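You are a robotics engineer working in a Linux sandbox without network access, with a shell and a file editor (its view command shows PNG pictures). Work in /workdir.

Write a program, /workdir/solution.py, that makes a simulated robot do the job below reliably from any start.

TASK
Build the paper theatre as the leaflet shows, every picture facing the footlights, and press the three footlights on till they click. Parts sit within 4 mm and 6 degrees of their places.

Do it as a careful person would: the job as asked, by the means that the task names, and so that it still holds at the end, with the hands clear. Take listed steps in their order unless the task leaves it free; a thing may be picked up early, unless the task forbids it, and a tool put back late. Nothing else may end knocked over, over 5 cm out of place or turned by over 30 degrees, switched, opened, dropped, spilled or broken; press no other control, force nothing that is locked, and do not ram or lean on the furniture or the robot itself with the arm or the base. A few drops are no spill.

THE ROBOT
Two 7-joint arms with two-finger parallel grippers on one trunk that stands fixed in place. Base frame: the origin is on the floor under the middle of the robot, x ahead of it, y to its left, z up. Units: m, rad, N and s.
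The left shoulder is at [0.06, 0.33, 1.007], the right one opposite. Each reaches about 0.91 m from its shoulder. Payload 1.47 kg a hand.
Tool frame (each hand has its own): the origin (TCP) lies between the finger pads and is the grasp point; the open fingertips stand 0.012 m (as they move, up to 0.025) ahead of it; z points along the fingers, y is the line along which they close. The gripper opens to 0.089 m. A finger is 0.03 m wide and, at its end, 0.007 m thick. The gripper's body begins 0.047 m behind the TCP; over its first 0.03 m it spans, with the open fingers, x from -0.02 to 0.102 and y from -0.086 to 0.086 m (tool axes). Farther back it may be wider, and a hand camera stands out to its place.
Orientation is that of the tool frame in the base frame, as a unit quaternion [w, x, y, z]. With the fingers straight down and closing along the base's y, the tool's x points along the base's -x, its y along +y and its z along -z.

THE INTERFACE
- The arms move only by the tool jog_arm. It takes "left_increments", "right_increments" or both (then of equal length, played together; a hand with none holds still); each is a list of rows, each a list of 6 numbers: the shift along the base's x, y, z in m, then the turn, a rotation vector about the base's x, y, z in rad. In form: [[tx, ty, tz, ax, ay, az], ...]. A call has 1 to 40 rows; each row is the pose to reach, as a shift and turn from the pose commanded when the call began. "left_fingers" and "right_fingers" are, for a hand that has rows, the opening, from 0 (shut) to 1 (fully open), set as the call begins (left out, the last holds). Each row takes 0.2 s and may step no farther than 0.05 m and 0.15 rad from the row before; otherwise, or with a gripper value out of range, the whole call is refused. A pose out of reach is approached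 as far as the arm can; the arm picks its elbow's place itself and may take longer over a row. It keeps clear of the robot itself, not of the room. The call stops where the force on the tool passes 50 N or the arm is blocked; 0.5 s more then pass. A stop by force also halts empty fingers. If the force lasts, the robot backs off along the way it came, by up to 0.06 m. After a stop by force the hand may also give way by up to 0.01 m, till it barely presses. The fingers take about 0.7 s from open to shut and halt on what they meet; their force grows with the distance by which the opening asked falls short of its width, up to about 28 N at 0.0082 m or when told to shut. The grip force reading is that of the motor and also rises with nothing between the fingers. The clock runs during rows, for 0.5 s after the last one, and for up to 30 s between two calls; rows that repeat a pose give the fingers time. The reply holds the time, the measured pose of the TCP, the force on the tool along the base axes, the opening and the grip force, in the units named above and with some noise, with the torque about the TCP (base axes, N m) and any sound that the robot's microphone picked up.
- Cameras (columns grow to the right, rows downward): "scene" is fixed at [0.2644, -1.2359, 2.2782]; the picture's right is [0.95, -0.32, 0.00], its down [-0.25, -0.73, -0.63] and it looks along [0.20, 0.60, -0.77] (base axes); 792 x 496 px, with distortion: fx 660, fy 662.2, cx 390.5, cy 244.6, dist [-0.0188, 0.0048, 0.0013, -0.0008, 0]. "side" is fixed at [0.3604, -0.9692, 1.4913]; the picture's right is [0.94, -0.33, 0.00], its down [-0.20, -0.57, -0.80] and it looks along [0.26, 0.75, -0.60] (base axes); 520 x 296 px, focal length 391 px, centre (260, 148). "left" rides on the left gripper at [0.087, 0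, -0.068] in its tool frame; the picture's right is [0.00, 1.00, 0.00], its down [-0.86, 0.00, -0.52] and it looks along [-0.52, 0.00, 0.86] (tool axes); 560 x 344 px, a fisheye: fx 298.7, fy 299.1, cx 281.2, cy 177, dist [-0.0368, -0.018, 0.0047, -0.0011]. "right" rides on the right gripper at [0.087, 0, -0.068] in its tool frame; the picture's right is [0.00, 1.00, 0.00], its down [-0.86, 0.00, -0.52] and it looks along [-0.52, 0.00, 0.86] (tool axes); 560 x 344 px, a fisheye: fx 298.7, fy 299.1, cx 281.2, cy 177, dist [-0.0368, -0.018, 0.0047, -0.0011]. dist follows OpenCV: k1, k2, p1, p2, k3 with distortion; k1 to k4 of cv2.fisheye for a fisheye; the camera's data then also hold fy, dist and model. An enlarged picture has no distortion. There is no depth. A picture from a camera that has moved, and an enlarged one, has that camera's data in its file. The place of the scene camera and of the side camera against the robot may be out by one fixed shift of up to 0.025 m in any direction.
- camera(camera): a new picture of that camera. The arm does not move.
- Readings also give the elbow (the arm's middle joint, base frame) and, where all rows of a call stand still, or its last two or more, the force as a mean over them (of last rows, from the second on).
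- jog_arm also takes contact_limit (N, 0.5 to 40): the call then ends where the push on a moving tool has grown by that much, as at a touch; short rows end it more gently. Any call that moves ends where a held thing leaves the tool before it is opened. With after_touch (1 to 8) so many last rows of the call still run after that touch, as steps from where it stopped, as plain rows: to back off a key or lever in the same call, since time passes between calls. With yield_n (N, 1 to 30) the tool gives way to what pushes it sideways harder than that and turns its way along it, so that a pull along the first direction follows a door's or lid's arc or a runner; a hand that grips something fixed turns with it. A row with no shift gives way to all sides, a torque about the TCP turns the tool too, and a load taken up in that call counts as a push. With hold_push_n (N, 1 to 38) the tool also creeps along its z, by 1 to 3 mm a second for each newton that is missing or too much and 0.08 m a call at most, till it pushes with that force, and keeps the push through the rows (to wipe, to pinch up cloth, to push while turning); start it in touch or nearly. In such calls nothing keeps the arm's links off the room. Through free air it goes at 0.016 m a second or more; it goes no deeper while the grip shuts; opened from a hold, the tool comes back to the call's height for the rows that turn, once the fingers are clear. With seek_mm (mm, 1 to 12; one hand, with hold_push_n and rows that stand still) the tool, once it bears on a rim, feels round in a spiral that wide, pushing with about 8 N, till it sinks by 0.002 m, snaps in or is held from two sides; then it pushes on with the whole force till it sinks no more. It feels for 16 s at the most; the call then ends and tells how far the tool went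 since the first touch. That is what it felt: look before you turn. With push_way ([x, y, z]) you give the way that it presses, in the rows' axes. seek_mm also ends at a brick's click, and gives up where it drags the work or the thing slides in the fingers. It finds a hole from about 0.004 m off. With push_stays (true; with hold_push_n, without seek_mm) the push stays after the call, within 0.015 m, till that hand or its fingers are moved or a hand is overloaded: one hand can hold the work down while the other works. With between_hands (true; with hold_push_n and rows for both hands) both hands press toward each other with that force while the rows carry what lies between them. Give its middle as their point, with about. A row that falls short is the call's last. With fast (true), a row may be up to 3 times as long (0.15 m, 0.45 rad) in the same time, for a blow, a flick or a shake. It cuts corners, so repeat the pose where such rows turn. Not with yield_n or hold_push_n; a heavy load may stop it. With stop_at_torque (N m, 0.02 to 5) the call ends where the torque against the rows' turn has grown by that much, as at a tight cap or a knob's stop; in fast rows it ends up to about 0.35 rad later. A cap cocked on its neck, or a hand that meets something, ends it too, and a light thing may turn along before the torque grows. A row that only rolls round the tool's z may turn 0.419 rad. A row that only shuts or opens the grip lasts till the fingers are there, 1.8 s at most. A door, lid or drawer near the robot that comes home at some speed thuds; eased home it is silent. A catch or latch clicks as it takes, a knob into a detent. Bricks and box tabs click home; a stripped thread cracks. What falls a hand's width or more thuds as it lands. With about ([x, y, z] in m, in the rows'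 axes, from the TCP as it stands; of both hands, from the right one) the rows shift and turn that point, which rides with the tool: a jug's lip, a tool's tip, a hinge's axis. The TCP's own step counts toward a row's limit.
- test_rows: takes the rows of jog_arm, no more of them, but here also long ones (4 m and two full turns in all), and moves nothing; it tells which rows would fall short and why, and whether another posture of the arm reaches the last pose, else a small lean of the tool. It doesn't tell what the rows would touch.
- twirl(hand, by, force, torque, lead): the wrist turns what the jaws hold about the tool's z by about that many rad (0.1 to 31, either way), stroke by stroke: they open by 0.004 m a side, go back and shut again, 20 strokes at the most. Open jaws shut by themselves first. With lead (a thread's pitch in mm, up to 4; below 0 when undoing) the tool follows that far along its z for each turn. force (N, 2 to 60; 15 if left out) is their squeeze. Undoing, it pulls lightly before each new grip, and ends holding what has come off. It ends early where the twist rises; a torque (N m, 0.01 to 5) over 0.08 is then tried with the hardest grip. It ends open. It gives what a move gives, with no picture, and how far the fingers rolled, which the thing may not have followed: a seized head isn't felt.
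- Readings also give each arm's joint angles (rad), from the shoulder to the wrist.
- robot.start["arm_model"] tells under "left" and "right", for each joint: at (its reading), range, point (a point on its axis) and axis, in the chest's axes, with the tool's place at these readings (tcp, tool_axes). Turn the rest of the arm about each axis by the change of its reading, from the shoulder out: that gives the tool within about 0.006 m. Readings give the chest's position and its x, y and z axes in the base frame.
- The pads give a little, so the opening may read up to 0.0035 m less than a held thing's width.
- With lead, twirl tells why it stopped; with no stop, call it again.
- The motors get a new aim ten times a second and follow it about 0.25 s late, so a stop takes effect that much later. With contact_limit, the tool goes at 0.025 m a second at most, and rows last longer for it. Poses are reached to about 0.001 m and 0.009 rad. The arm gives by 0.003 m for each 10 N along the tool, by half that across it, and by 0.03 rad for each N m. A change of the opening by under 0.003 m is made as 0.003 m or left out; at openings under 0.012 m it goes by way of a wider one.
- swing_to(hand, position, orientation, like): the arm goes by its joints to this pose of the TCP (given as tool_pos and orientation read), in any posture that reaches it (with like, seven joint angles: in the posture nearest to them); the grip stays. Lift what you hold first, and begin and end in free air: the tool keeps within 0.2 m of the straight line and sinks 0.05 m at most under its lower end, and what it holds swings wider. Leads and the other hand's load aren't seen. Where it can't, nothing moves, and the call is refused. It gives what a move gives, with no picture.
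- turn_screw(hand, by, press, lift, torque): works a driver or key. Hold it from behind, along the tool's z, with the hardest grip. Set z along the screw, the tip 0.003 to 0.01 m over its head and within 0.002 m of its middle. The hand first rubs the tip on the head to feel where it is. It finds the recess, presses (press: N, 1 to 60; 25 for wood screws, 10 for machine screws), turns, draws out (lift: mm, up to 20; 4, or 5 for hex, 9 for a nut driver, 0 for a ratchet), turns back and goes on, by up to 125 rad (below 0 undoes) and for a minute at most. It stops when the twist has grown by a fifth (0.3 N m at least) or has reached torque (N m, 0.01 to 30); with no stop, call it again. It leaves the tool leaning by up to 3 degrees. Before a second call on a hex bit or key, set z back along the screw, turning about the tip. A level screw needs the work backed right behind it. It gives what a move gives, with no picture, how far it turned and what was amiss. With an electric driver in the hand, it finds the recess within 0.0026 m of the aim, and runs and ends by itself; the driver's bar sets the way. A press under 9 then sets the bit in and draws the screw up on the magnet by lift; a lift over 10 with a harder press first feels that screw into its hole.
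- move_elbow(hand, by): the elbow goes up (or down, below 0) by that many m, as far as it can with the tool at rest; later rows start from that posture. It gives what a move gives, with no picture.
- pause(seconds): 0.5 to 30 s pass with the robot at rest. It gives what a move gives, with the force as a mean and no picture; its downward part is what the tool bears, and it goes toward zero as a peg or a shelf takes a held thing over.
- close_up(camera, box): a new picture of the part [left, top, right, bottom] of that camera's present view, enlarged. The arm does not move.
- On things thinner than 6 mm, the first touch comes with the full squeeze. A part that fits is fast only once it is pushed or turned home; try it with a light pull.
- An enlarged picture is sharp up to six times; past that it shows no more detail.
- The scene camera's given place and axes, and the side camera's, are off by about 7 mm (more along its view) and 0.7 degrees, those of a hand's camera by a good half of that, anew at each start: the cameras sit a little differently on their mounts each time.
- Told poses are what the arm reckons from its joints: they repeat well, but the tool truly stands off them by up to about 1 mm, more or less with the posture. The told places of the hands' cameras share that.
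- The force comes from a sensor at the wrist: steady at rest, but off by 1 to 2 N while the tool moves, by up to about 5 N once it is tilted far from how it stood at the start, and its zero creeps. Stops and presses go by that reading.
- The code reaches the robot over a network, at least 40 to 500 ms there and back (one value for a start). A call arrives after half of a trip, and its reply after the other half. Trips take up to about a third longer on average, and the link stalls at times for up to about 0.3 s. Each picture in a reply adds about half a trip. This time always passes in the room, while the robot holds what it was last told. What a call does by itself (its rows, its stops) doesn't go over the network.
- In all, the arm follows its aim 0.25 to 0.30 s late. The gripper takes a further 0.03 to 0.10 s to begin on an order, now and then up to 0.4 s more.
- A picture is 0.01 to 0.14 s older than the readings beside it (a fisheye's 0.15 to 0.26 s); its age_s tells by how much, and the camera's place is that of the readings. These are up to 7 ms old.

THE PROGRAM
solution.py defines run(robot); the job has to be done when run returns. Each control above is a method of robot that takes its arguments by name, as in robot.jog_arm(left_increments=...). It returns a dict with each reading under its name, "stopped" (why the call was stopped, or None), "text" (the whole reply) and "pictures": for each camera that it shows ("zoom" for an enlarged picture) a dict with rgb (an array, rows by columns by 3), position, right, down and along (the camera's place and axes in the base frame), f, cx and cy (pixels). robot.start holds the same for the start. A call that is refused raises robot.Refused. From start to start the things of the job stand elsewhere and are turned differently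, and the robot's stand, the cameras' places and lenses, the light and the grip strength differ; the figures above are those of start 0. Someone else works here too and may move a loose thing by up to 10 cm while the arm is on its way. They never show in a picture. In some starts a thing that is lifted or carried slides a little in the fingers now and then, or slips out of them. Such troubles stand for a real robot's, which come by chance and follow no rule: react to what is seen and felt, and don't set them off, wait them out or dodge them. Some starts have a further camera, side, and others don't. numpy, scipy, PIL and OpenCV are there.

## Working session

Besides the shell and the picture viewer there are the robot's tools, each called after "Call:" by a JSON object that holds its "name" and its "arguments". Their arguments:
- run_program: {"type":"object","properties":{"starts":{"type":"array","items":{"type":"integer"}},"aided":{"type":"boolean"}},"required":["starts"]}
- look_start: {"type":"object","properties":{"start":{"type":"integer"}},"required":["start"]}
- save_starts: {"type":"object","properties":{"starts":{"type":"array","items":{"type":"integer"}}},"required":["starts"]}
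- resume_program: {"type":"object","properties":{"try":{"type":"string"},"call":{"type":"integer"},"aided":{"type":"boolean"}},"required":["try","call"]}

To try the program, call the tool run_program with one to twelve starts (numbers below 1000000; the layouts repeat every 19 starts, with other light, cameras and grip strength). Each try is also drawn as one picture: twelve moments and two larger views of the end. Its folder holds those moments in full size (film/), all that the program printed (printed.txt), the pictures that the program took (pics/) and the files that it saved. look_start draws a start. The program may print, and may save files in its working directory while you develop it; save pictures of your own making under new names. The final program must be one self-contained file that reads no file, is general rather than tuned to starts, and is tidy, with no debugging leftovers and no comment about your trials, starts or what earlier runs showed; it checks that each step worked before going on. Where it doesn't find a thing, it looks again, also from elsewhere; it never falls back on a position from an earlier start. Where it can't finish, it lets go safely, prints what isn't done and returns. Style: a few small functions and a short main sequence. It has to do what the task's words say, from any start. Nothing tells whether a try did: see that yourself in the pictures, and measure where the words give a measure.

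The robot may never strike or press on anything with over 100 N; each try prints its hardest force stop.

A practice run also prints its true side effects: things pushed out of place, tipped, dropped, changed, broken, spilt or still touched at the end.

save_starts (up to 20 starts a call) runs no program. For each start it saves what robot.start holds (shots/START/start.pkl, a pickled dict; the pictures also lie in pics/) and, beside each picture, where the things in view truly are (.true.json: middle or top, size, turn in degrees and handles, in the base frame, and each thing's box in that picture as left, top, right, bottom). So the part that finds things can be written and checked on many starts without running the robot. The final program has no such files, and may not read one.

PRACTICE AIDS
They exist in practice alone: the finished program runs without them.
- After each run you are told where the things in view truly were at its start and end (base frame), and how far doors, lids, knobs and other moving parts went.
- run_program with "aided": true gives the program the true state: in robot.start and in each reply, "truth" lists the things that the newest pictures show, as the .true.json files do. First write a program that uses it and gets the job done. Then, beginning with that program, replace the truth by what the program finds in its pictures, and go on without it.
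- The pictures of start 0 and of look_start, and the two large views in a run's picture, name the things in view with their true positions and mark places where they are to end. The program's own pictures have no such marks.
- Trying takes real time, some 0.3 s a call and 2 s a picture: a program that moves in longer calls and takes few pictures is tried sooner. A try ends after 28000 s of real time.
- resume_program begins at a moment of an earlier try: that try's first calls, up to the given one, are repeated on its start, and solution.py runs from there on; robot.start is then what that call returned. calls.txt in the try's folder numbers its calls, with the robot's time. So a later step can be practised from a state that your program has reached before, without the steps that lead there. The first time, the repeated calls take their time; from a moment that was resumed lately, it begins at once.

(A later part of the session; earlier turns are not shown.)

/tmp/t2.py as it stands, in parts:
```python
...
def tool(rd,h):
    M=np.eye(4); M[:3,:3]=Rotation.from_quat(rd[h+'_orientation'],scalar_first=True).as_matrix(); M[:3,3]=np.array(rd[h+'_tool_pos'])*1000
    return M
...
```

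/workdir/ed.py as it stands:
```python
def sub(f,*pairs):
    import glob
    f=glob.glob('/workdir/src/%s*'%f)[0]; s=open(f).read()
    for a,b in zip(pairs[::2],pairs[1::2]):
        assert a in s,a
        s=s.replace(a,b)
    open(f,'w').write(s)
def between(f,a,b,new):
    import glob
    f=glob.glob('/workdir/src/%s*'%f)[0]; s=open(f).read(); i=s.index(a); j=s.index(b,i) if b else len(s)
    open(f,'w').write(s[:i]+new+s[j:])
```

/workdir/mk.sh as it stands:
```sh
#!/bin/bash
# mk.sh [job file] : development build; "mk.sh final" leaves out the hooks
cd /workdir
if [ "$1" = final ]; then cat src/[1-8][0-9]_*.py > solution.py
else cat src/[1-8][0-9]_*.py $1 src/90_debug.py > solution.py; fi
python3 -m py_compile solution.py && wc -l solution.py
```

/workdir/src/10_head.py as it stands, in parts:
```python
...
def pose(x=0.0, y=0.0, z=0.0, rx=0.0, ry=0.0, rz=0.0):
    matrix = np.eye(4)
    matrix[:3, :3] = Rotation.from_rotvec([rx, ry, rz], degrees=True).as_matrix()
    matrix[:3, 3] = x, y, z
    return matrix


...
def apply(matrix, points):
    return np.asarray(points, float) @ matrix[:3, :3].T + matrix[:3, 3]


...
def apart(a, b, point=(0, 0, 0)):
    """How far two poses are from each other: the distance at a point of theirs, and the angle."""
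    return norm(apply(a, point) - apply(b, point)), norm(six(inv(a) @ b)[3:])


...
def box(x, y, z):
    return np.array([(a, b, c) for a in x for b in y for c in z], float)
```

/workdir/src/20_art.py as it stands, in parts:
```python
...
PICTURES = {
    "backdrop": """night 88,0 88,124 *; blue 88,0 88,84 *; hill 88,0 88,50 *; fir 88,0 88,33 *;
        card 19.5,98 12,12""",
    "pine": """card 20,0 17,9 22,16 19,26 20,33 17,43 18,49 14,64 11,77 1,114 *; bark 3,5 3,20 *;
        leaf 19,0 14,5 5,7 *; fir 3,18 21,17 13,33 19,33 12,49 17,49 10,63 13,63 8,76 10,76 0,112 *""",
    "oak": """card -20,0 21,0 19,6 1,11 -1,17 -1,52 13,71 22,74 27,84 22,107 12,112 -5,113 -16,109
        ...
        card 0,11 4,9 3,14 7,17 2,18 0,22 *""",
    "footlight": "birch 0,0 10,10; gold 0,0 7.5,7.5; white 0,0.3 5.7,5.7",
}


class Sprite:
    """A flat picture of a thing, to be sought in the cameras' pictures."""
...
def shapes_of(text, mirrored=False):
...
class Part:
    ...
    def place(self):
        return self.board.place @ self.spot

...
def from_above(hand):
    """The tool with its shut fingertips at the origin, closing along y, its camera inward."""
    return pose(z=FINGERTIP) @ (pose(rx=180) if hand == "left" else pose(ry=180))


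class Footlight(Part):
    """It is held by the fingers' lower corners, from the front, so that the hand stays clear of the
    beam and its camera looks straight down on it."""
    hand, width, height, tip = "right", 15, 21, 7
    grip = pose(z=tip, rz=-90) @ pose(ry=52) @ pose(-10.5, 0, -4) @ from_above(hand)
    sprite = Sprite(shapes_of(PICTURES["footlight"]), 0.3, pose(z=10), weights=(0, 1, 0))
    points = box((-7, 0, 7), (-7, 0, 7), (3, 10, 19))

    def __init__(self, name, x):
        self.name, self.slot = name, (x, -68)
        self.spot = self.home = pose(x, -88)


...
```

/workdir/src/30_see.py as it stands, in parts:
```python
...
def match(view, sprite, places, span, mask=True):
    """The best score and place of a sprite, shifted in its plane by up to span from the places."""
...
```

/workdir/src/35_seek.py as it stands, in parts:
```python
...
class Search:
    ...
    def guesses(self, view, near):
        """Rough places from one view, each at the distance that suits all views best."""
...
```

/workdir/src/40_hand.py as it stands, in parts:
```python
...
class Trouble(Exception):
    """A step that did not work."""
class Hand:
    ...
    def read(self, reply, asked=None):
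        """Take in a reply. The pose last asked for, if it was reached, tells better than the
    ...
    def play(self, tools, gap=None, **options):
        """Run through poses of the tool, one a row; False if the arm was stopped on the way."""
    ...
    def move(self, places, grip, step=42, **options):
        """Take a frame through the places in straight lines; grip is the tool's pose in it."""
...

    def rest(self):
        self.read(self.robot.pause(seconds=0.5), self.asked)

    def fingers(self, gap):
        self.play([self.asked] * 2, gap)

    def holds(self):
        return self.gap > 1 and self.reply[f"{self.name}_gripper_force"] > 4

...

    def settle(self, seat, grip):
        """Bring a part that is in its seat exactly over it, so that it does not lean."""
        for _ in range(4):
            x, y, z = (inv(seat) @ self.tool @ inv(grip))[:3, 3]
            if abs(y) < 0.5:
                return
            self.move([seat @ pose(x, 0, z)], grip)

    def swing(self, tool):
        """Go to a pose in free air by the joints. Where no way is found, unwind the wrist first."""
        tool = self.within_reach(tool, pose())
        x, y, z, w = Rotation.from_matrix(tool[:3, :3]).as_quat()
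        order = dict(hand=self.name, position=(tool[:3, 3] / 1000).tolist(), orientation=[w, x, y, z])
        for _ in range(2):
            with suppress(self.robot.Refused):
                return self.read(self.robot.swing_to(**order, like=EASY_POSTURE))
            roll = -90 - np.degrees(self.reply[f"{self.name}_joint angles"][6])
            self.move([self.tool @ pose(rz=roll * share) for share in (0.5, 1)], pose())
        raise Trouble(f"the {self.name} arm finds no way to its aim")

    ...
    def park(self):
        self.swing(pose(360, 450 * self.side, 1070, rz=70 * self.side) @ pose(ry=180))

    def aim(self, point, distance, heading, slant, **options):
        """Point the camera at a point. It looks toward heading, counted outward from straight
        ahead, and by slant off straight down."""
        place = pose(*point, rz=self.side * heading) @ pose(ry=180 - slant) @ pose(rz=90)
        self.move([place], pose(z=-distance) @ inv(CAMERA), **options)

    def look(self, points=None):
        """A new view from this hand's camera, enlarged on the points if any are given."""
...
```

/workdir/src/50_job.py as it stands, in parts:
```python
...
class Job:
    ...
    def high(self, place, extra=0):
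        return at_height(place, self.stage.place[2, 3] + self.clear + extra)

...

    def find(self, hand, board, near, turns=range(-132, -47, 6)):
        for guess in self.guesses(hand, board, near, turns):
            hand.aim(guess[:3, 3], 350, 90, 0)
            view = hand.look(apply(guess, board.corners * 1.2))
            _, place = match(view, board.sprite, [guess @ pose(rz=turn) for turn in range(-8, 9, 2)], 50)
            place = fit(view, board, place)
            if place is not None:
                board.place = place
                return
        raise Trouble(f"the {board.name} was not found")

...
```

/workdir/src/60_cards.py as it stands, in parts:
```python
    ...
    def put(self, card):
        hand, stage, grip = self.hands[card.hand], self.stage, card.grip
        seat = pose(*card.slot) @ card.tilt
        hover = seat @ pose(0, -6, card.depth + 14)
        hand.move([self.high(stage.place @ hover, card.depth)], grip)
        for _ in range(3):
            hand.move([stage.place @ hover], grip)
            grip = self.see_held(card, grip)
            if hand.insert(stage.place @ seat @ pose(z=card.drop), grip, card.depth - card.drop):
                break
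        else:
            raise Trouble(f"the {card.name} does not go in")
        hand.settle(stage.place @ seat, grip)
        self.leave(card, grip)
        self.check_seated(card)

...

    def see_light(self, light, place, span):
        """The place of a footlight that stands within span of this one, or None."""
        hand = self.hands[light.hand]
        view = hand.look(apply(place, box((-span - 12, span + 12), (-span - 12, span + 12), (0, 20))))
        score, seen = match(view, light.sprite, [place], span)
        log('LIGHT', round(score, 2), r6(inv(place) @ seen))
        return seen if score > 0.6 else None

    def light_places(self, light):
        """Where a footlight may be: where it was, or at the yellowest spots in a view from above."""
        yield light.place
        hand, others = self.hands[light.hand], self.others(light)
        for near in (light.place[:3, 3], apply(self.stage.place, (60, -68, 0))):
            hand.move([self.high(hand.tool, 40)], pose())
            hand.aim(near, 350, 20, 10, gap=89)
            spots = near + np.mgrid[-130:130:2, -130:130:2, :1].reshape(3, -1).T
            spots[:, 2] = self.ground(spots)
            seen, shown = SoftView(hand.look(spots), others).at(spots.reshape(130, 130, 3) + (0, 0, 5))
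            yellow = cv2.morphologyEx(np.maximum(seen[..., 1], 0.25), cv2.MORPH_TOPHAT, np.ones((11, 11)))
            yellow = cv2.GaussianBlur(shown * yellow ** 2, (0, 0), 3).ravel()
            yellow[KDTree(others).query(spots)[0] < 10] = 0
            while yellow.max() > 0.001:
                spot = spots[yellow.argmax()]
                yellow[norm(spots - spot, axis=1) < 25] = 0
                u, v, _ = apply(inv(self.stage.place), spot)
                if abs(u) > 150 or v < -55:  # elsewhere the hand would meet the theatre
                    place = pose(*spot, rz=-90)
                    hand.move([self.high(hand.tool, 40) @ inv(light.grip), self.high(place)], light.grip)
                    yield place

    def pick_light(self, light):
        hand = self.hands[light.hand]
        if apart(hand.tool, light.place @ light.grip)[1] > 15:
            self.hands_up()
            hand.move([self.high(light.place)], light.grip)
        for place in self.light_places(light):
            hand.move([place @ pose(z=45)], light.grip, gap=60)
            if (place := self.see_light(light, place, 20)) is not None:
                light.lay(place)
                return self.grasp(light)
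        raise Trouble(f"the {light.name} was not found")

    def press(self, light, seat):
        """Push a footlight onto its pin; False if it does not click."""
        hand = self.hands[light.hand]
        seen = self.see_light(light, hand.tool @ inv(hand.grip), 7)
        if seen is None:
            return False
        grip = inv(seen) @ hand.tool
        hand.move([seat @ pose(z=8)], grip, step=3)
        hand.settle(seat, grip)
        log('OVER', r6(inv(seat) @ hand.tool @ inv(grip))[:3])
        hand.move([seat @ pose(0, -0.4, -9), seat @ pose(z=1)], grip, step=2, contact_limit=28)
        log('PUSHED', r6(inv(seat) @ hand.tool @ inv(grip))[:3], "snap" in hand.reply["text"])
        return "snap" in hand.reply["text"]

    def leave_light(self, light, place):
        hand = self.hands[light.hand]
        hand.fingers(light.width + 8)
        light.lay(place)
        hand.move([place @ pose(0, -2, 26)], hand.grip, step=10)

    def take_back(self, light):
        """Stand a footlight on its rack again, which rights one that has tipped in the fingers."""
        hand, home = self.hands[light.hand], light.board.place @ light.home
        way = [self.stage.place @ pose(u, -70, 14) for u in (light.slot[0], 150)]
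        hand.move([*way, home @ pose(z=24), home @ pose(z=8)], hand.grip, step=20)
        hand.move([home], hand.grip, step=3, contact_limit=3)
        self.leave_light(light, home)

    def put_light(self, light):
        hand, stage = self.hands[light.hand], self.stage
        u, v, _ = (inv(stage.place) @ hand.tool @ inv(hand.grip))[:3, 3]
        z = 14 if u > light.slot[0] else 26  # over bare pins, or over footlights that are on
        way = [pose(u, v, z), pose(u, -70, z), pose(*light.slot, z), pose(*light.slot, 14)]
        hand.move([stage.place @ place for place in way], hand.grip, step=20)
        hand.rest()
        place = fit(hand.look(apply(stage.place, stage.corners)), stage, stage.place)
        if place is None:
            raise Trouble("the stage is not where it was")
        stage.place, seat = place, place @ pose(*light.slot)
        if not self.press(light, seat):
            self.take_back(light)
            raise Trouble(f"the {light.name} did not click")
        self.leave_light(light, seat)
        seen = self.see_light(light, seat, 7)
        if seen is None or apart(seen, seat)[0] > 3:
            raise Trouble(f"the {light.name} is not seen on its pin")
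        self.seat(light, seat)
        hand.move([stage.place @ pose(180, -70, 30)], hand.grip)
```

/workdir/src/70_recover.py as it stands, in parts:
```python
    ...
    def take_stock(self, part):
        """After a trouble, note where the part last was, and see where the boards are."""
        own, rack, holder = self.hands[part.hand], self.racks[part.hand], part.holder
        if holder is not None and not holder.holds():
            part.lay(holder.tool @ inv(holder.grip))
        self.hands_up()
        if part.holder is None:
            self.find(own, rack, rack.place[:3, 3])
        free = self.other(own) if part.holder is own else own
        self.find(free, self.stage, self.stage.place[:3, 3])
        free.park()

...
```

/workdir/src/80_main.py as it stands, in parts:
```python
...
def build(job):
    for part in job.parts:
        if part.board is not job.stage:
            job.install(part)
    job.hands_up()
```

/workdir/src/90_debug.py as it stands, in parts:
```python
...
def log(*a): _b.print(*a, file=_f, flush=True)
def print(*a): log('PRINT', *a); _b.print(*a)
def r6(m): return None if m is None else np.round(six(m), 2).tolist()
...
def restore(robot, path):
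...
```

View /workdir/v/a.png

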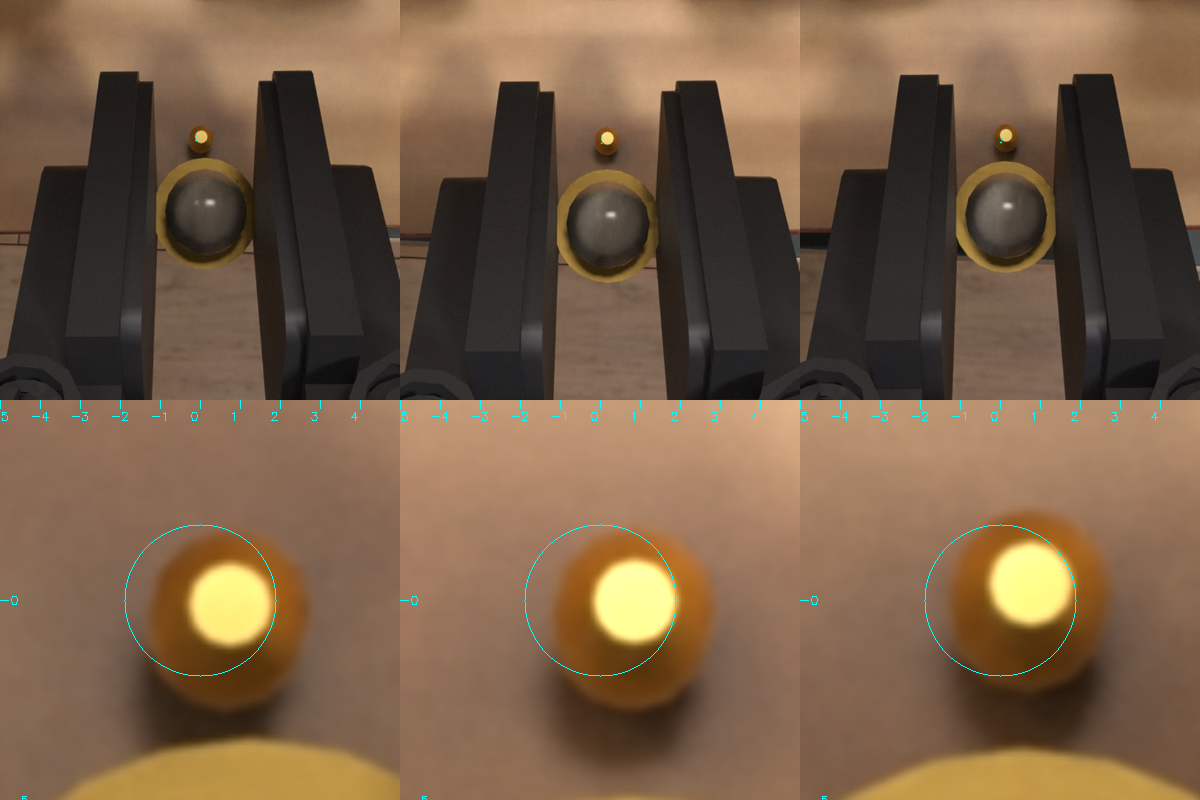

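```bash
cd /workdir; python3 - <<'E'
from ed import *
sub('20','''    "footlight": "birch 0,0 10,10; gold 0,0 7.5,7.5; white 0,0.3 5.7,5.7",
''','''    "footlight": "birch 0,0 10,10; gold 0,0 7.5,7.5; white 0,0.3 5.7,5.7",
    "pin": "birch 0,0 3.4,3.4; gold 0,0 1.9,2",
''','''    sprite = Sprite(shapes_of(PICTURES["footlight"]), 0.3, pose(z=10), weights=(0, 1, 0))
''','''    sprite = Sprite(shapes_of(PICTURES["footlight"]), 0.15, pose(z=10), weights=(0, 1, 0))
    pin = Sprite(shapes_of(PICTURES["pin"]), 0.1, pose(z=3), weights=(0, 1, 0))
''')
between('40','    def settle(','    def swing(','''    def settle(self, seat, grip, axes):
        """Bring a held part exactly over its seat, along those of the seat's axes that are 1."""
        for _ in range(5):
            offset = (inv(seat) @ self.tool @ inv(grip))[:3, 3]
            if norm(offset * axes) < 0.45:
                return
            self.move([seat @ pose(*offset - offset * axes)], grip)

''')
sub('40','''    def rest(self):
        self.read(self.robot.pause(seconds=0.5), self.asked)
''','''    def rest(self):
        """Let the arm come to rest; tells the upward force on the tool."""
        self.read(self.robot.pause(seconds=0.5), self.asked)
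        return self.reply[f"{self.name}_wrist_force"][2]
''')
sub('60','hand.settle(stage.place @ seat, grip)','hand.settle(stage.place @ seat, grip, (0, 1, 0))')
between('60','    def see_light(','    def light_places(','''    def see_brass(self, sprite, place, span):
        """The place of a footlight or a pin that stands upright within span of this one, or None."""
        around = box((-span - 12, span + 12), (-span - 12, span + 12), (0, 20))
        score, seen = match(self.hands[Footlight.hand].look(apply(place, around)), sprite, [place], span)
        log('LIGHT', round(score, 2), r6(inv(place) @ seen)[:3])
        return seen if score > 0.6 else None

''')
between('60','    def press(self','    def leave_light(','''    def press(self, light, seat, grip):
        """Push a footlight onto its pin till it clicks; False if it is still loose."""
        hand = self.hands[light.hand]
        hand.move([seat @ pose(z=12), seat @ pose(z=7.5)], grip, step=3)
        hand.settle(seat, grip, (1, 1, 0))
        weight = hand.rest()
        log('OVER', r6(inv(seat) @ hand.tool @ inv(grip))[:3])
        for depth in (9, 10, 11):
            hand.move([seat @ pose(z=-depth), seat @ pose(z=1)], grip, step=2, contact_limit=30)
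            log('PUSHED', r6(inv(seat) @ hand.tool @ inv(grip))[:3], "snap" in hand.reply["text"])
            if "snap" in hand.reply["text"]:
                return True
            hand.move([seat @ pose(z=4)], grip, step=2)
            log('NOTE pull', hand.rest() - weight)
            if hand.rest() > weight - 2.2:
                return False
        hand.move([seat], grip, step=2)
        print(f"The {light.name} is fast on its pin, but its click was not heard.")
        return True

''')
between('60','    def put_light(self',None,'''    def put_light(self, light):
        hand, stage = self.hands[light.hand], self.stage
        u, v, _ = (inv(stage.place) @ hand.tool @ inv(hand.grip))[:3, 3]
        z = 13 if u > light.slot[0] else 26  # past bare pins, or over footlights that are on
        way = [pose(u, v, z), pose(u, -83, z), pose(light.slot[0], -83, z)]
        hand.move([stage.place @ place for place in way], hand.grip, step=20)
        hand.rest()
        if not hand.holds():
            raise Trouble(f"the {light.name} is no longer in the fingers")
        seat = self.see_brass(light.pin, stage.place @ pose(*light.slot), 4)
        seen = self.see_brass(light.sprite, hand.tool @ inv(hand.grip), 7)
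        if seat is None or seen is None or not self.press(light, seat, inv(seen) @ hand.tool):
            self.take_back(light)
            raise Trouble(f"the {light.name} did not go on its pin")
        self.leave_light(light, seat)
        seen = self.see_brass(light.sprite, seat, 7)
        if seen is None or apart(seen, seat)[0] > 3:
            raise Trouble(f"the {light.name} is not seen on its pin")
        self.seat(light, seat)
        hand.move([stage.place @ pose(180, -70, 30)], hand.grip)
''')
sub('60','self.see_light(light, place, 20)','self.see_brass(light.sprite, place, 20)',
 'pose(u, -70, 14) for u in (light.slot[0], 150)','pose(u, v, 13) for u, v in (light.slot, (150, -83))')
sub('50','''    def find(self, hand, board, near, turns=range(-132, -47, 6)):
        for guess in self.guesses(hand, board, near, turns):
            hand.aim(guess[:3, 3], 350, 90, 0)''','''    def find(self, hand, board, near, turns=range(-132, -47, 6), lookout=(90, 0)):
        for guess in self.guesses(hand, board, near, turns):
            hand.aim(guess[:3, 3], 350, *lookout)''')
sub('70','''        self.find(free, self.stage, self.stage.place[:3, 3])
''','''        self.find(free, self.stage, self.stage.place[:3, 3], lookout=(15, 35))
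''')
E
cat > e.py <<'E'
FROM=5
def run(robot):
    job=restore(robot,'029_start24/ck405'); hand=job.hands['right']; light=[p for p in job.parts if p.board is not job.stage][0]
    hand.grip=light.grip; stage=job.stage; light.holder=hand
    build(job)
    job.take_stock(light)
    job.take_stock(job.parts[0])
E
./mk.sh e.py
```

```text
1560 solution.py
```

Call:
{"name": "resume_program", "arguments": {"try": "029_start24", "call": 416}}

```text
start 24: the program ran to its end; ended at 1115 s after 183 calls; force stops 0; side effects: none; picture: runs/040_start24/film.png
truly, at the start (base frame, m): theatre stage middle [0.652, -0.066, 0.758], turned -6.0 degrees; night sky backdrop middle [0.768, 0.185, 0.814], turned -90.0 degrees; pine cut-out middle [0.71, 0.26, 0.81], turned -90.0 degrees; pine cut-out middle [0.77, -0.445, 0.81], turned -90.0 degrees; cottage cut-out middle [0.645, -0.295, 0.782], turned -90.0 degrees; left oak cut-out middle [0.772, -0.377, 0.809], turned -90.0 degrees; right oak cut-out middle [0.708, 0.113, 0.809], turned -90.0 degrees; deer cut-out middle [0.645, 0.186, 0.785], turned -90.0 degrees; fern cut-out middle [0.645, 0.26, 0.77], turned -90.0 degrees; fern cut-out middle [0.645, -0.435, 0.77], turned -90.0 degrees; fox cut-out middle [0.645, 0.11, 0.774], turned -90.0 degrees; toadstool cut-out middle [0.645, -0.365, 0.769], turned -90.0 degrees; hare cut-out middle [0.59, 0.26, 0.773], turned -90.0 degrees; left curtain pillar middle [0.708, 0.183, 0.819], turned -90.0 degrees; right curtain pillar middle [0.772, -0.292, 0.819], turned -90.0 degrees; star crest middle [0.59, 0.155, 0.768], turned -90.0 degrees
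truly, at the end (base frame, m): theatre stage middle [0.584, -0.091, 0.758], turned -87.0 degrees; night sky backdrop middle [0.652, -0.087, 0.825], turned -87.0 degrees; pine cut-out middle [0.622, -0.029, 0.821], turned -87.0 degrees; pine cut-out middle [0.629, -0.149, 0.821], turned -87.0 degrees; cottage cut-out middle [0.625, -0.084, 0.793], turned -87.0 degrees; left oak cut-out middle [0.596, -0.021, 0.82], turned -87.0 degrees; right oak cut-out middle [0.604, -0.16, 0.82], turned -87.0 degrees; deer cut-out middle [0.601, -0.115, 0.796], turned -87.0 degrees; fern cut-out middle [0.571, -0.032, 0.781], turned -87.0 degrees; fern cut-out middle [0.577, -0.152, 0.781], turned -88.0 degrees; fox cut-out middle [0.573, -0.078, 0.785], turned -87.0 degrees; toadstool cut-out middle [0.546, -0.056, 0.78], turned -87.0 degrees; hare cut-out middle [0.549, -0.124, 0.784], turned -87.0 degrees; left curtain pillar middle [0.543, -0.007, 0.83], turned -87.0 degrees; right curtain pillar middle [0.553, -0.18, 0.83], turned -87.0 degrees; star crest middle [0.548, -0.093, 0.923], turned -88.0 degrees
Trouble with the left footlight: the left footlight did not go on its pin
Trouble with the left footlight: the left footlight did not go on its pin
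Trouble with the middle footlight: the middle footlight did not go on its pin
```

```bash
cd /workdir; cat runs/040_start24/log.txt | sed 's/ q \[.*\]//' | grep "stage from\|OVER\|PUSHED\|PRINT\|passed\|LIGHT\|NOTE\|match.*find" | cut -c1-150
```

```text
LIGHT 0.87 [0.0, 0.1, 0.0]
LIGHT 0.85 [0.75, 0.45, -0.0]
OVER [0.35, -0.14, 7.29]
PUSHED [0.26, 1.06, 0.68] False
NOTE pull 0.8999999999999999
PRINT Trouble with the left footlight: the left footlight did not go on its pin
   match v3 guesses/find/take_stock 0.91 [667.2, -365.51, 759.46, 0.0, 0.0, -90.0] off [0.0, -3.0, 0.0, 0.0, 0.0, 0.0]
   match v4 find/take_stock 0.90 [670.2, -365.51, 759.46, 0.0, 0.0, -90.0] off [0.0, 3.0, 0.0, 0.0, 0.0, 0.0]
   match v5 guesses/find/take_stock 0.33 [584.93, -88.8, 770.1, 0.0, 0.0, -84.0] off [-2.98, -0.31, 0.0, 0.0, 0.0, 6.0]
   match v6 find/take_stock 0.25 [584.93, -88.8, 770.1, 0.0, 0.0, -88.0] off [0.0, 0.0, 0.0, 0.0, 0.0, -4.0]
   fit v6 stage from [584.93, -88.8, 770.1, 0.0, 0.0, -88.0] moved [1.83, 0.41, 0.0, 0.0, 0.0, 0.51]
LIGHT 0.92 [0.45, -2.4, 0.0]
LIGHT 0.91 [1.4, -0.8, 0.0]
LIGHT 0.89 [0.6, 0.3, 0.0]
OVER [-0.21, -0.34, 7.88]
PUSHED [0.13, 1.05, 0.88] False
NOTE pull 2.0
PRINT Trouble with the left footlight: the left footlight did not go on its pin
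   match v10 guesses/find/take_stock 0.90 [667.14, -365.45, 759.46, 0.0, 0.0, -90.0] off [0.0, -3.0, 0.0, 0.0, 0.0, 0.0]
   match v11 find/take_stock 0.91 [670.14, -365.45, 759.46, 0.0, 0.0, -90.0] off [0.0, 3.0, 0.0, 0.0, 0.0, 0.0]
   match v12 guesses/find/take_stock 0.33 [585.09, -87.63, 770.1, 0.0, 0.0, -84.0] off [-2.98, -0.31, 0.0, 0.0, 0.0, 6.0]
   match v13 find/take_stock 0.24 [585.19, -90.63, 770.1, 0.0, 0.0, -88.0] off [2.99, -0.21, 0.0, 0.0, 0.0, -4.0]
   fit v13 stage from [585.19, -90.63, 770.1, 0.0, 0.0, -88.0] moved [-0.05, -0.57, 0.0, 0.0, 0.0, 0.61]
LIGHT 0.92 [0.15, -2.7, 0.0]
LIGHT 0.9 [1.7, -0.3, 0.0]
LIGHT 0.88 [0.6, 0.3, 0.0]
OVER [-0.44, 0.07, 7.46]
PUSHED [1.02, 0.1, -0.87] True
LIGHT 0.83 [0.45, 0.0, 0.0]
LIGHT 0.93 [1.35, -1.35, 0.0]
LIGHT 0.87 [2.2, -0.5, 0.0]
LIGHT 0.9 [0.45, 0.3, 0.0]
OVER [0.08, -0.01, 8.16]
PUSHED [0.07, 1.2, 0.86] False
NOTE pull -0.19999999999999996
PRINT Trouble with the middle footlight: the middle footlight did not go on its pin
   match v21 guesses/find/take_stock 0.90 [667.22, -365.52, 759.46, 0.0, 0.0, -90.0] off [0.0, -3.0, 0.0, 0.0, 0.0, 0.0]
   match v22 find/take_stock 0.91 [670.22, -365.52, 759.46, 0.0, 0.0, -90.0] off [0.0, 3.0, 0.0, 0.0, 0.0, 0.0]
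   match v23 guesses/find/take_stock 0.33 [584.62, -90.6, 770.1, 0.0, 0.0, -84.0] off [0.0, 0.0, 0.0, 0.0, 0.0, 6.0]
   match v24 find/take_stock 0.23 [584.62, -90.6, 770.1, 0.0, 0.0, -86.0] off [0.0, 0.0, 0.0, 0.0, 0.0, -2.0]
   fit v24 stage from [584.62, -90.6, 770.1, 0.0, 0.0, -86.0] moved [0.57, -0.19, 0.0, 0.0, 0.0, -1.22]
LIGHT 0.93 [-0.0, -1.95, 0.0]
LIGHT 0.88 [1.3, -1.1, 0.0]
LIGHT 0.87 [0.45, 0.15, 0.0]
OVER [-0.29, 0.3, 7.38]
PUSHED [0.03, 0.43, -0.51] True
LIGHT 0.81 [0.15, 0.9, 0.0]
LIGHT 0.94 [0.3, -0.75, 0.0]
LIGHT 0.89 [1.1, -0.7, 0.0]
LIGHT 0.89 [0.0, -0.15, -0.0]
OVER [-0.41, -0.11, 7.47]
PUSHED [-0.0, -0.2, -0.66] True
LIGHT 0.84 [0.15, 0.45, 0.0]
   match v33 guesses/find/take_stock 0.90 [666.83, -366.12, 759.46, 0.0, 0.0, -90.0] off [0.0, -3.0, 0.0, 0.0, 0.0, 0.0]
   match v34 find/take_stock 0.90 [669.83, -366.12, 759.46, 0.0, 0.0, -90.0] off [0.0, 3.0, 0.0, 0.0, 0.0, 0.0]
   match v35 guesses/find/take_stock 0.33 [584.16, -88.2, 770.1, 0.0, 0.0, -84.0] off [-2.98, -0.31, 0.0, 0.0, 0.0, 6.0]
   match v36 find/take_stock 0.24 [584.16, -88.2, 770.1, 0.0, 0.0, -86.0] off [0.0, 0.0, 0.0, 0.0, 0.0, -2.0]
   fit v36 stage from [584.16, -88.2, 770.1, 0.0, 0.0, -86.0] moved [2.69, 0.01, 0.0, 0.0, 0.0, -1.23]
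   match v37 guesses/find/take_stock 0.81 [671.58, 183.77, 759.6, 0.0, 0.0, -90.0] off [0.0, -3.0, 0.0, 0.0, 0.0, 0.0]
   match v38 find/take_stock 0.72 [674.58, 183.77, 759.6, 0.0, 0.0, -90.0] off [0.0, 3.0, 0.0, 0.0, 0.0, 0.0]
   match v39 guesses/find/take_stock 0.39 [707.84, -361.28, 770.1, -0.0, -0.0, -108.0] off [270.39, 123.49, 0.0, 0.0, 0.0, -18.0]
   match v40 find/take_stock 0.51 [697.94, -365.63, 770.1, -0.0, -0.0, -100.0] off [7.19, -8.08, 0.0, 0.0, 0.0, 8.0]
   fit v40 stage from [697.94, -365.63, 770.1, -0.0, -0.0, -100.0] moved None
   match v41 guesses/find/take_stock 0.37 [572.73, -95.12, 770.1, 0.0, 0.0, -84.0] off [4.24, -11.62, 0.0, 0.0, 0.0, 6.0]
   match v42 find/take_stock 0.23 [557.74, -95.65, 770.1, 0.0, 0.0, -88.0] off [-1.05, -14.96, 0.0, 0.0, 0.0, -4.0]
   fit v42 stage from [557.74, -95.65, 770.1, 0.0, 0.0, -88.0] moved [-0.6, 3.31, 0.0, 0.0, 0.0, -2.02]
```

```bash
cd /workdir; cat > e.py <<'E'
FROM=5
def press(self, light, seat, grip):
    hand = self.hands[light.hand]
    hand.move([seat @ pose(z=12), seat @ pose(z=7.5)], grip, step=3)
    hand.settle(seat, grip, (1, 1, 0))
    for z in np.arange(7,-8,-1.0):
        hand.move([seat @ pose(z=z)], grip); snap='snap' in hand.reply['text']
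        place=hand.tool@inv(grip); r=hand.reply
        v=hand.look(apply(place,box((-15,15),(-15,15),(0,20)))); sc,seen=match(v,light.sprite,[place],5)
        log('STEP',z,r6(inv(seat)@place)[:4],r['right_wrist_force'],r['right_torque'],round(sc,2),r6(inv(place)@seen)[:2],v.id,snap)
        if snap: break
    raise SystemError
Job.press=press
def run(robot):
    job=restore(robot,'029_start24/ck405'); hand=job.hands['right']; light=[p for p in job.parts if p.board is not job.stage][0]
    hand.grip=light.grip; stage=job.stage; light.holder=hand
    build(job)
E
./mk.sh e.py
```

```text
1570 solution.py
```

Call:
{"name": "resume_program", "arguments": {"try": "029_start24", "call": 416}}

```text
start 24: the program ran to its end; ended at 844 s after 82 calls; force stops 1, the hardest at 51 N; side effects: theatre stage is still touched; theatre light is still touched; picture: runs/041_start24/film.png
truly, at the start (base frame, m): theatre stage middle [0.652, -0.066, 0.758], turned -6.0 degrees; night sky backdrop middle [0.768, 0.185, 0.814], turned -90.0 degrees; pine cut-out middle [0.71, 0.26, 0.81], turned -90.0 degrees; pine cut-out middle [0.77, -0.445, 0.81], turned -90.0 degrees; cottage cut-out middle [0.645, -0.295, 0.782], turned -90.0 degrees; left oak cut-out middle [0.772, -0.377, 0.809], turned -90.0 degrees; right oak cut-out middle [0.708, 0.113, 0.809], turned -90.0 degrees; deer cut-out middle [0.645, 0.186, 0.785], turned -90.0 degrees; fern cut-out middle [0.645, 0.26, 0.77], turned -90.0 degrees; fern cut-out middle [0.645, -0.435, 0.77], turned -90.0 degrees; fox cut-out middle [0.645, 0.11, 0.774], turned -90.0 degrees; toadstool cut-out middle [0.645, -0.365, 0.769], turned -90.0 degrees; hare cut-out middle [0.59, 0.26, 0.773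], turned -90.0 degrees; left curtain pillar middle [0.708, 0.183, 0.819], turned -90.0 degrees; right curtain pillar middle [0.772, -0.292, 0.819], turned -90.0 degrees; star crest middle [0.59, 0.155, 0.768], turned -90.0 degrees
truly, at the end (base frame, m): theatre stage middle [0.585, -0.091, 0.758], turned -87.0 degrees; night sky backdrop middle [0.653, -0.087, 0.825], turned -87.0 degrees; pine cut-out middle [0.624, -0.029, 0.821], turned -88.0 degrees; pine cut-out middle [0.63, -0.149, 0.821], turned -87.0 degrees; cottage cut-out middle [0.627, -0.084, 0.793], turned -87.0 degrees; left oak cut-out middle [0.598, -0.02, 0.82], turned -87.0 degrees; right oak cut-out middle [0.605, -0.16, 0.82], turned -87.0 degrees; deer cut-out middle [0.602, -0.115, 0.796], turned -87.0 degrees; fern cut-out middle [0.573, -0.031, 0.781], turned -87.0 degrees; fern cut-out middle [0.578, -0.151, 0.781], turned -88.0 degrees; fox cut-out middle [0.575, -0.077, 0.785], turned -88.0 degrees; toadstool cut-out middle [0.548, -0.055, 0.78], turned -87.0 degrees; hare cut-out middle [0.551, -0.123, 0.784], turned -87.0 degrees; left curtain pillar middle [0.545, -0.006, 0.83], turned -87.0 degrees; right curtain pillar middle [0.554, -0.179, 0.83], turned -87.0 degrees; star crest middle [0.549, -0.092, 0.923], turned -88.0 degrees
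Trouble with the left footlight: stopped in row 2 (right hand): the force on the tool passed its limit at 51 N (the readings are from after the stop); the commanded pose is now the measured one
SystemError
```

```bash
cd /workdir; grep STEP runs/041_start24/log.txt
```

```text
STEP 7.0 [0.35, -0.14, 7.29, 0.2] [0.0, 1.4, -1.2] [-0.13, -0.18, -0.13] 0.9 [0.0, -0.0] 3 False
STEP 6.0 [0.3, -0.1, 6.26, 0.11] [-1.9, 0.9, 1.3] [-0.15, -0.09, -0.14] 0.91 [0.15, 0.0] 4 False
STEP 5.0 [0.4, -0.15, 5.28, 0.21] [-2.3, 1.1, 1.9] [-0.17, -0.11, -0.18] 0.91 [0.15, -0.15] 5 False
STEP 4.0 [0.52, -0.28, 4.94, -0.05] [-1.1, 1.0, 3.2] [-0.14, -0.11, -0.13] 0.91 [0.0, 0.15] 6 False
STEP 3.0 [0.43, -0.23, 4.82, -0.15] [-3.6, -0.7, 4.6] [-0.21, -0.05, -0.17] 0.91 [-0.0, 0.0] 7 False
STEP 2.0 [0.21, 0.61, 3.56, 0.11] [-3.0, -1.0, 6.3] [-0.19, -0.14, -0.14] 0.82 [0.0, 0.6] 8 False
STEP 1.0 [0.21, 0.76, 3.18, 0.21] [-2.7, -0.8, 7.2] [-0.21, -0.17, -0.17] 0.81 [-0.15, 0.6] 9 False
STEP 0.0 [0.11, 0.81, 2.16, 0.11] [-1.1, -0.8, 8.3] [-0.18, -0.16, -0.14] 0.8 [0.0, 0.75] 10 False
STEP -1.0 [0.31, 0.95, 1.68, 0.21] [-2.6, -1.0, 10.7] [-0.21, -0.18, -0.17] 0.8 [0.0, 0.6] 11 False
STEP -2.0 [0.21, 0.93, -0.59, 0.36] [-0.5, -0.7, 11.6] [-0.22, -0.27, -0.15] 0.79 [0.0, 0.45] 12 False
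STEP -3.0 [0.18, 0.99, -0.61, 0.26] [-1.2, -0.9, 14.1] [-0.15, -0.26, -0.21] 0.79 [0.0, 0.3] 13 False
STEP -4.0 [0.23, 0.96, -0.64, 0.62] [-1.7, -2.1, 21.2] [-0.18, -0.29, -0.09] 0.78 [0.0, 0.15] 14 False
STEP -5.0 [0.2, 1.03, -0.69, 0.37] [-2.3, -3.2, 28.8] [-0.38, -0.39, -0.16] 0.79 [0.0, -0.0] 15 False
STEP -6.0 [0.2, 0.93, -0.69, 0.37] [-4.1, -4.6, 38.1] [-0.38, -0.47, -0.11] 0.78 [0.0, 0.45] 16 False
STEP 7.0 [0.24, -0.07, 7.57, 0.1] [0.1, 1.3, -1.2] [-0.11, -0.16, -0.11] 0.83 [-0.0, 0.0] 23 False
STEP 6.0 [0.24, 0.03, 6.27, 0.1] [0.2, 1.4, -1.1] [-0.13, -0.14, -0.13] 0.83 [0.15, -0.0] 24 False
STEP 5.0 [0.34, -0.07, 5.27, 0.1] [0.1, 1.5, -1.0] [-0.14, -0.13, -0.15] 0.83 [0.0, 0.0] 25 False
STEP 4.0 [0.23, 0.03, 3.87, 0.11] [0.1, 1.3, -1.5] [-0.12, -0.2, -0.12] 0.83 [0.45, 0.0] 26 False
STEP 3.0 [0.09, 0.03, 2.77, 0.11] [0.1, 1.3, -1.1] [-0.12, -0.16, -0.12] 0.82 [0.15, 0.0] 27 False
STEP 2.0 [0.31, 0.58, 2.69, 0.21] [1.5, 1.4, 1.0] [-0.11, -0.26, -0.11] 0.87 [0.3, -0.3] 28 False
STEP 1.0 [-0.04, 0.47, 2.14, -0.05] [2.1, 0.5, 2.2] [-0.14, -0.25, -0.13] 0.87 [0.3, -0.3] 29 False
STEP 0.0 [-0.03, 0.74, 1.37, 0.1] [2.0, 0.4, 3.6] [-0.11, -0.28, -0.09] 0.87 [0.3, -0.45] 30 False
STEP -1.0 [-0.03, 0.74, 1.17, 0.1] [1.3, 0.5, 4.8] [-0.13, -0.24, -0.12] 0.86 [0.3, -0.45] 31 False
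STEP -2.0 [0.07, 0.66, -0.16, -0.04] [1.1, 0.4, 7.2] [-0.12, -0.25, -0.12] 0.86 [0.45, -0.3] 32 False
STEP -3.0 [-0.04, 0.36, -0.76, -0.04] [0.7, 0.6, 8.1] [-0.14, -0.28, -0.13] 0.86 [0.3, -0.3] 33 False
STEP -4.0 [-0.0, 0.44, -0.83, 0.1] [-0.1, 0.5, 10.5] [-0.08, -0.27, -0.09] 0.86 [0.3, -0.3] 34 False
STEP -5.0 [0.04, 0.49, -0.84, 0.62] [0.5, 0.4, 17.5] [-0.12, -0.35, -0.14] 0.86 [0.15, -0.45] 35 False
STEP -6.0 [-0.07, 0.47, -0.89, 0.36] [-1.9, 0.5, 26.6] [-0.17, -0.42, -0.15] 0.86 [0.3, -0.3] 36 False
STEP -7.0 [-0.06, 0.49, -0.94, 0.62] [-5.8, -0.2, 37.8] [-0.08, -0.48, 0.03] 0.86 [0.45, -0.3] 37 False
```

```bash
cd /workdir; cat > epush.py <<'E'
FROM=START%19
def press(self, light, seat, grip):
    hand = self.hands[light.hand]; name,bias,fast=self.variant
    hand.move([seat @ pose(z=12), seat @ pose(z=7.5)], grip, step=3)
    hand.settle(seat, grip, (1, 1, 0))
    over=r6(inv(seat)@hand.tool@inv(grip))[:2]
    if fast: hand.move([seat@pose(0,2*bias,-5)]*2+[seat@pose(0,0,0.5)],grip,step=20)
    else: hand.move([seat@pose(0,bias,2),seat@pose(0,bias,-5),seat@pose(0,bias,-5),seat@pose(0,0,0.5)],grip,step=3)
    snap='snap' in hand.reply['text']
    place=hand.tool@inv(grip)
    v=hand.look(apply(place,box((-15,15),(-15,15),(0,20)))); sc,seen=match(v,light.sprite,[place],5)
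    log('STEP',name,light.slot[0],snap,over,r6(inv(seat)@place)[:3],round(sc,2),r6(inv(place)@seen)[:2])
    hand.move([seat@pose(z=13)],grip,step=3)
    return False
Job.press=press
def run(robot):
    job=restore(robot,CK); hand=job.hands['right']; light=[p for p in job.parts if p.board is not job.stage][0]
    hand.grip=light.grip; stage=job.stage; light.holder=hand
    hand.move([stage.place@pose(100,-83,14)],hand.grip)
    left=job.hands['left']; g=pose(ry=-55)@from_above('left'); spot=stage.place@pose(-105,-70)
    left.park()
    left.move([job.high(spot@pose(-60,-20)),spot@pose(-60,-20,30),spot@pose(z=8)],g,gap=0)
    left.move([spot@pose(z=-6)],g,contact_limit=4)
    left.play([left.asked]*6,hold_push_n=22,push_way=[0,0,-1],push_stays=True)
    for k in range(N):
        job.variant=VAR[k%len(VAR)]; light.slot=(PINS[k//len(VAR)%len(PINS)],-68)
        if light.holder is None: job.pick_light(light)
        with suppress(Trouble): job.put_light(light)
E
cat > e.py <<'E'
START=24; CK='029_start24/ck405'; N=32; PINS=[-55,0]
VAR=[('A',0,0),('B',-0.8,0),('C',0,1),('D',-0.5,1)]
E
cat epush.py >> e.py; ./mk.sh e.py
```

```text
1583 solution.py
```

Call:
{"name": "resume_program", "arguments": {"try": "029_start24", "call": 416}}

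```text
start 24: the program ran to its end; ended at 1560 s after 456 calls; force stops 0; side effects: none; picture: runs/042_start24/film.png
truly, at the start (base frame, m): theatre stage middle [0.652, -0.066, 0.758], turned -6.0 degrees; night sky backdrop middle [0.768, 0.185, 0.814], turned -90.0 degrees; pine cut-out middle [0.71, 0.26, 0.81], turned -90.0 degrees; pine cut-out middle [0.77, -0.445, 0.81], turned -90.0 degrees; cottage cut-out middle [0.645, -0.295, 0.782], turned -90.0 degrees; left oak cut-out middle [0.772, -0.377, 0.809], turned -90.0 degrees; right oak cut-out middle [0.708, 0.113, 0.809], turned -90.0 degrees; deer cut-out middle [0.645, 0.186, 0.785], turned -90.0 degrees; fern cut-out middle [0.645, 0.26, 0.77], turned -90.0 degrees; fern cut-out middle [0.645, -0.435, 0.77], turned -90.0 degrees; fox cut-out middle [0.645, 0.11, 0.774], turned -90.0 degrees; toadstool cut-out middle [0.645, -0.365, 0.769], turned -90.0 degrees; hare cut-out middle [0.59, 0.26, 0.773], turned -90.0 degrees; left curtain pillar middle [0.708, 0.183, 0.819], turned -90.0 degrees; right curtain pillar middle [0.772, -0.292, 0.819], turned -90.0 degrees; star crest middle [0.59, 0.155, 0.768], turned -90.0 degrees
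truly, at the end (base frame, m): theatre stage middle [0.59, -0.106, 0.758], turned -84.0 degrees; night sky backdrop middle [0.657, -0.099, 0.825], turned -84.0 degrees; pine cut-out middle [0.625, -0.043, 0.821], turned -85.0 degrees; pine cut-out middle [0.637, -0.162, 0.821], turned -84.0 degrees; cottage cut-out middle [0.631, -0.097, 0.793], turned -84.0 degrees; left oak cut-out middle [0.599, -0.035, 0.82], turned -84.0 degrees; right oak cut-out middle [0.612, -0.174, 0.82], turned -85.0 degrees; deer cut-out middle [0.608, -0.129, 0.796], turned -84.0 degrees; fern cut-out middle [0.574, -0.047, 0.781], turned -85.0 degrees; fern cut-out middle [0.586, -0.167, 0.781], turned -85.0 degrees; fox cut-out middle [0.578, -0.093, 0.785], turned -85.0 degrees; toadstool cut-out middle [0.55, -0.072, 0.78], turned -84.0 degrees; hare cut-out middle [0.557, -0.139, 0.784], turned -84.0 degrees; left curtain pillar middle [0.545, -0.024, 0.83], turned -84.0 degrees; right curtain pillar middle [0.562, -0.196, 0.83], turned -84.0 degrees; star crest middle [0.554, -0.109, 0.923], turned -85.0 degrees
```

```bash
cd /workdir; grep STEP runs/042_start24/log.txt | sort -s -k2,2 | tr -d ','; tail -3 runs/042_start24/log.txt | cut -c1-200
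```

```text
STEP A -55 False [0.39 0.85] [-0.1 0.39 5.36] 0.92 [0.3 0.0]
  #860 t1558.6 r fingers/leave_light/take_back/put_light n2 at [572.4, -309.9, 787.2] e [0.1, -0.2, 0.0, 0.2, -0.1, -0.1] F [-0.1, 1.0, -1.0] gap 22.8 0.1 q [0.1, 0.6, -0.1, 2.6, 0.0, -0.9, 0.1] 
  #861 t1560.3 r leave_light/take_back/put_light n5 at [570.5, -309.3, 813.1] e [0.2, 0.2, -0.1, 0.3, -0.2, -0.0] F [0.0, 1.1, -1.2] gap 22.8 0.1 q [0.2, 0.5, -0.1, 2.6, 0.0, -0.9, 0.1] 
real 1697 cpu 10
```

```bash
cd /workdir; sed 's/ q \[.*\]//' runs/042_start24/log.txt | grep -v "view \|match" | head -24 | cut -c1-230
```

```text
  #406 t750.8 r  n5 at [496.9, -195.5, 811.2] e [-0.1, 0.3, -0.9, -0.0, 0.2, 0.1] F [0.2, 1.4, -1.2] gap 14.9 24.7 
  #408 t757.3 l  n25 at [510.1, 32.2, 793.3] e [0.3, 2.1, 1.1, 0.2, -0.1, -0.2] F [-1.6, 3.1, 3.8] gap 0.0 18.6 
  #409 t758.4 l  n2 at [510.3, 32.5, 792.8] e [0.5, 2.4, 14.6, 0.2, 0.0, -0.1] F [-1.5, 2.7, 2.2] gap 0.0 19.3 stopped in row 1 (
  #410 t760.2 l  n6 at [513.4, 34.8, 789.0] e [3.1, 2.3, -3.8, -0.5, -0.5, 0.1] F [-6.2, 11.1, 21.4] gap 0.0 19.1 
  #411 t763.5 r put_light n13 at [489.8, -40.8, 810.8] e [-0.3, 0.1, -0.3, -0.1, 0.0, 0.1] F [0.5, 1.6, -1.3] gap 14.9 24.6 
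LIGHT 0.88 [3.7, 1.2, 0.0]
LIGHT 0.9 [0.45, 0.45, 0.0]
  #415 t768.1 r press/put_light n12 at [505.6, -43.0, 805.6] e [-0.4, 0.5, 0.0, -0.1, 0.0, 0.1] F [0.2, 1.5, -1.1] gap 14.9 24.8 
  #416 t769.2 r settle/press/put_light n2 at [505.6, -43.0, 805.7] e [-0.4, 0.5, 0.1, -0.1, 0.0, 0.1] F [0.0, 1.4, -0.8] gap 14.9 24.5 
  #417 t770.2 r settle/press/put_light n2 at [505.6, -43.0, 805.7] e [-0.4, 0.5, 0.0, -0.1, 0.0, 0.1] F [0.5, 1.5, -0.8] gap 14.9 25.1 
  #418 t771.3 r settle/press/put_light n2 at [506.7, -43.6, 805.7] e [0.7, -0.1, 0.0, -0.1, 0.0, 0.1] F [0.3, 1.6, -1.0] gap 14.9 24.9 
  #419 t772.4 r settle/press/put_light n2 at [506.7, -43.6, 805.8] e [0.7, -0.1, 0.1, -0.1, 0.0, 0.1] F [0.1, 1.4, -0.9] gap 14.9 25.1 
  #420 t773.4 r settle/press/put_light n2 at [506.9, -43.8, 805.6] e [0.9, -0.3, -0.2, -0.1, 0.0, 0.1] F [0.5, 1.5, -1.1] gap 14.9 25.0 
  #421 t776.7 r press/put_light n13 at [506.1, -43.6, 803.3] e [0.1, -0.1, 4.7, 0.5, -0.6, -0.2] F [-2.8, 0.3, 9.5] gap 14.9 24.5 
STEP A -55 False [0.39, 0.85] [-0.1, 0.39, 5.36] 0.92 [0.3, 0.0]
  #423 t778.6 r press/put_light n5 at [505.9, -43.3, 806.3] e [-0.1, 0.2, -4.8, -0.1, 0.4, 0.1] F [0.3, 1.8, -1.2] gap 14.9 24.8 
  #424 t785.2 r take_back/put_light n30 at [572.1, -310.6, 795.4] e [-0.5, -0.4, -0.0, -0.3, 0.2, 0.3] F [0.3, 1.3, -1.3] gap 14.9 24.9 
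  #425 t786.9 r take_back/put_light n5 at [572.4, -310.4, 787.0] e [-0.2, -0.2, -0.4, -0.3, 0.2, 0.3] F [0.4, 1.3, -1.2] gap 14.9 24.9 
  #426 t788.1 r fingers/leave_light/take_back/put_light n2 at [573.0, -310.0, 787.1] e [0.5, 0.3, -0.2, -0.2, 0.1, -0.4] F [0.1, 1.5, -1.2] gap 23.1 0.0 
  #427 t789.8 r leave_light/take_back/put_light n5 at [570.2, -310.3, 812.9] e [-0.4, -0.1, -0.5, 0.2, 0.2, -0.2] F [0.1, 1.4, -1.4] gap 23.1 0.1 
  #428 t790.8 r pick_light n2 at [572.4, -310.2, 832.6] e [-0.2, 0.0, 0.2, 0.2, -0.1, -0.2] F [0.0, 1.4, -1.0] gap 60.1 0.1 
LIGHT 0.73 [1.05, -0.15, 0.0]
  #430 t792.3 r fingers/grasp/pick_light n2 at [572.3, -310.0, 832.6] e [-0.2, 0.2, 0.1, 0.2, -0.1, -0.0] F [0.0, 1.9, -1.3] gap 34.0 0.1 
  #431 t793.4 r grasp/pick_light n2 at [572.8, -311.2, 817.6] e [0.3, 0.1, 0.2, -0.2, 0.0, 0.1] F [0.3, 1.1, -1.0] gap 34.0 0.0 
```

```bash
cd /workdir; python3 - <<'E'
s=open('epush.py').read()
s=s.replace("pose(-105,-70)","pose(-99,-70)").replace("spot@pose(-60,-20,30),spot@pose(z=8)","spot@pose(-60,-20,45),spot@pose(z=20)").replace("left.move([spot@pose(z=-6)],g,contact_limit=4)","left.move([spot@pose(z=6)],g,step=2,contact_limit=4)")
s=s.replace("hold_push_n=22","hold_push_n=16")
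a=s.index("    if fast:"); b=s.index("    snap=")
s=s[:a]+'''    if fast==1: hand.move([seat@pose(0,2*bias,-9)]*2+[seat@pose(0,0,0.5)],grip,step=20)
    elif fast==0: hand.move([seat@pose(0,bias,2),seat@pose(0,bias,-9),seat@pose(0,bias,-9),seat@pose(0,0,0.5)],grip,step=3)
    else:
        hand.play([hand.asked]*5,hold_push_n=22,push_way=[0,0,-1],seek_mm=2)
'''+s[b:]
s=s.replace("    return False\n","    self.done+=1\n    return False\n").replace("    for k in range(N):\n","    job.done=0\n    for k in range(N):\n        if job.done<k-1: break\n")
s=s.replace("    hand.move([seat@pose(z=13)],grip,step=3)\n","    hand.move([seat@pose(z=20)],grip,step=3); hand.move([seat@pose(z=20)],grip,step=3); self.stage.place=seat@inv(pose(*light.slot))\n")
open('epush.py','w').write(s)
E
cat > e.py <<'E'
START=24; CK='029_start24/ck405'; N=24; PINS=[-55,0]
VAR=[('A',0,0),('B',-0.7,0),('C',-0.2,1),('S',0,2)]
E
cat epush.py >> e.py; ./mk.sh e.py
```

```text
1588 solution.py
```

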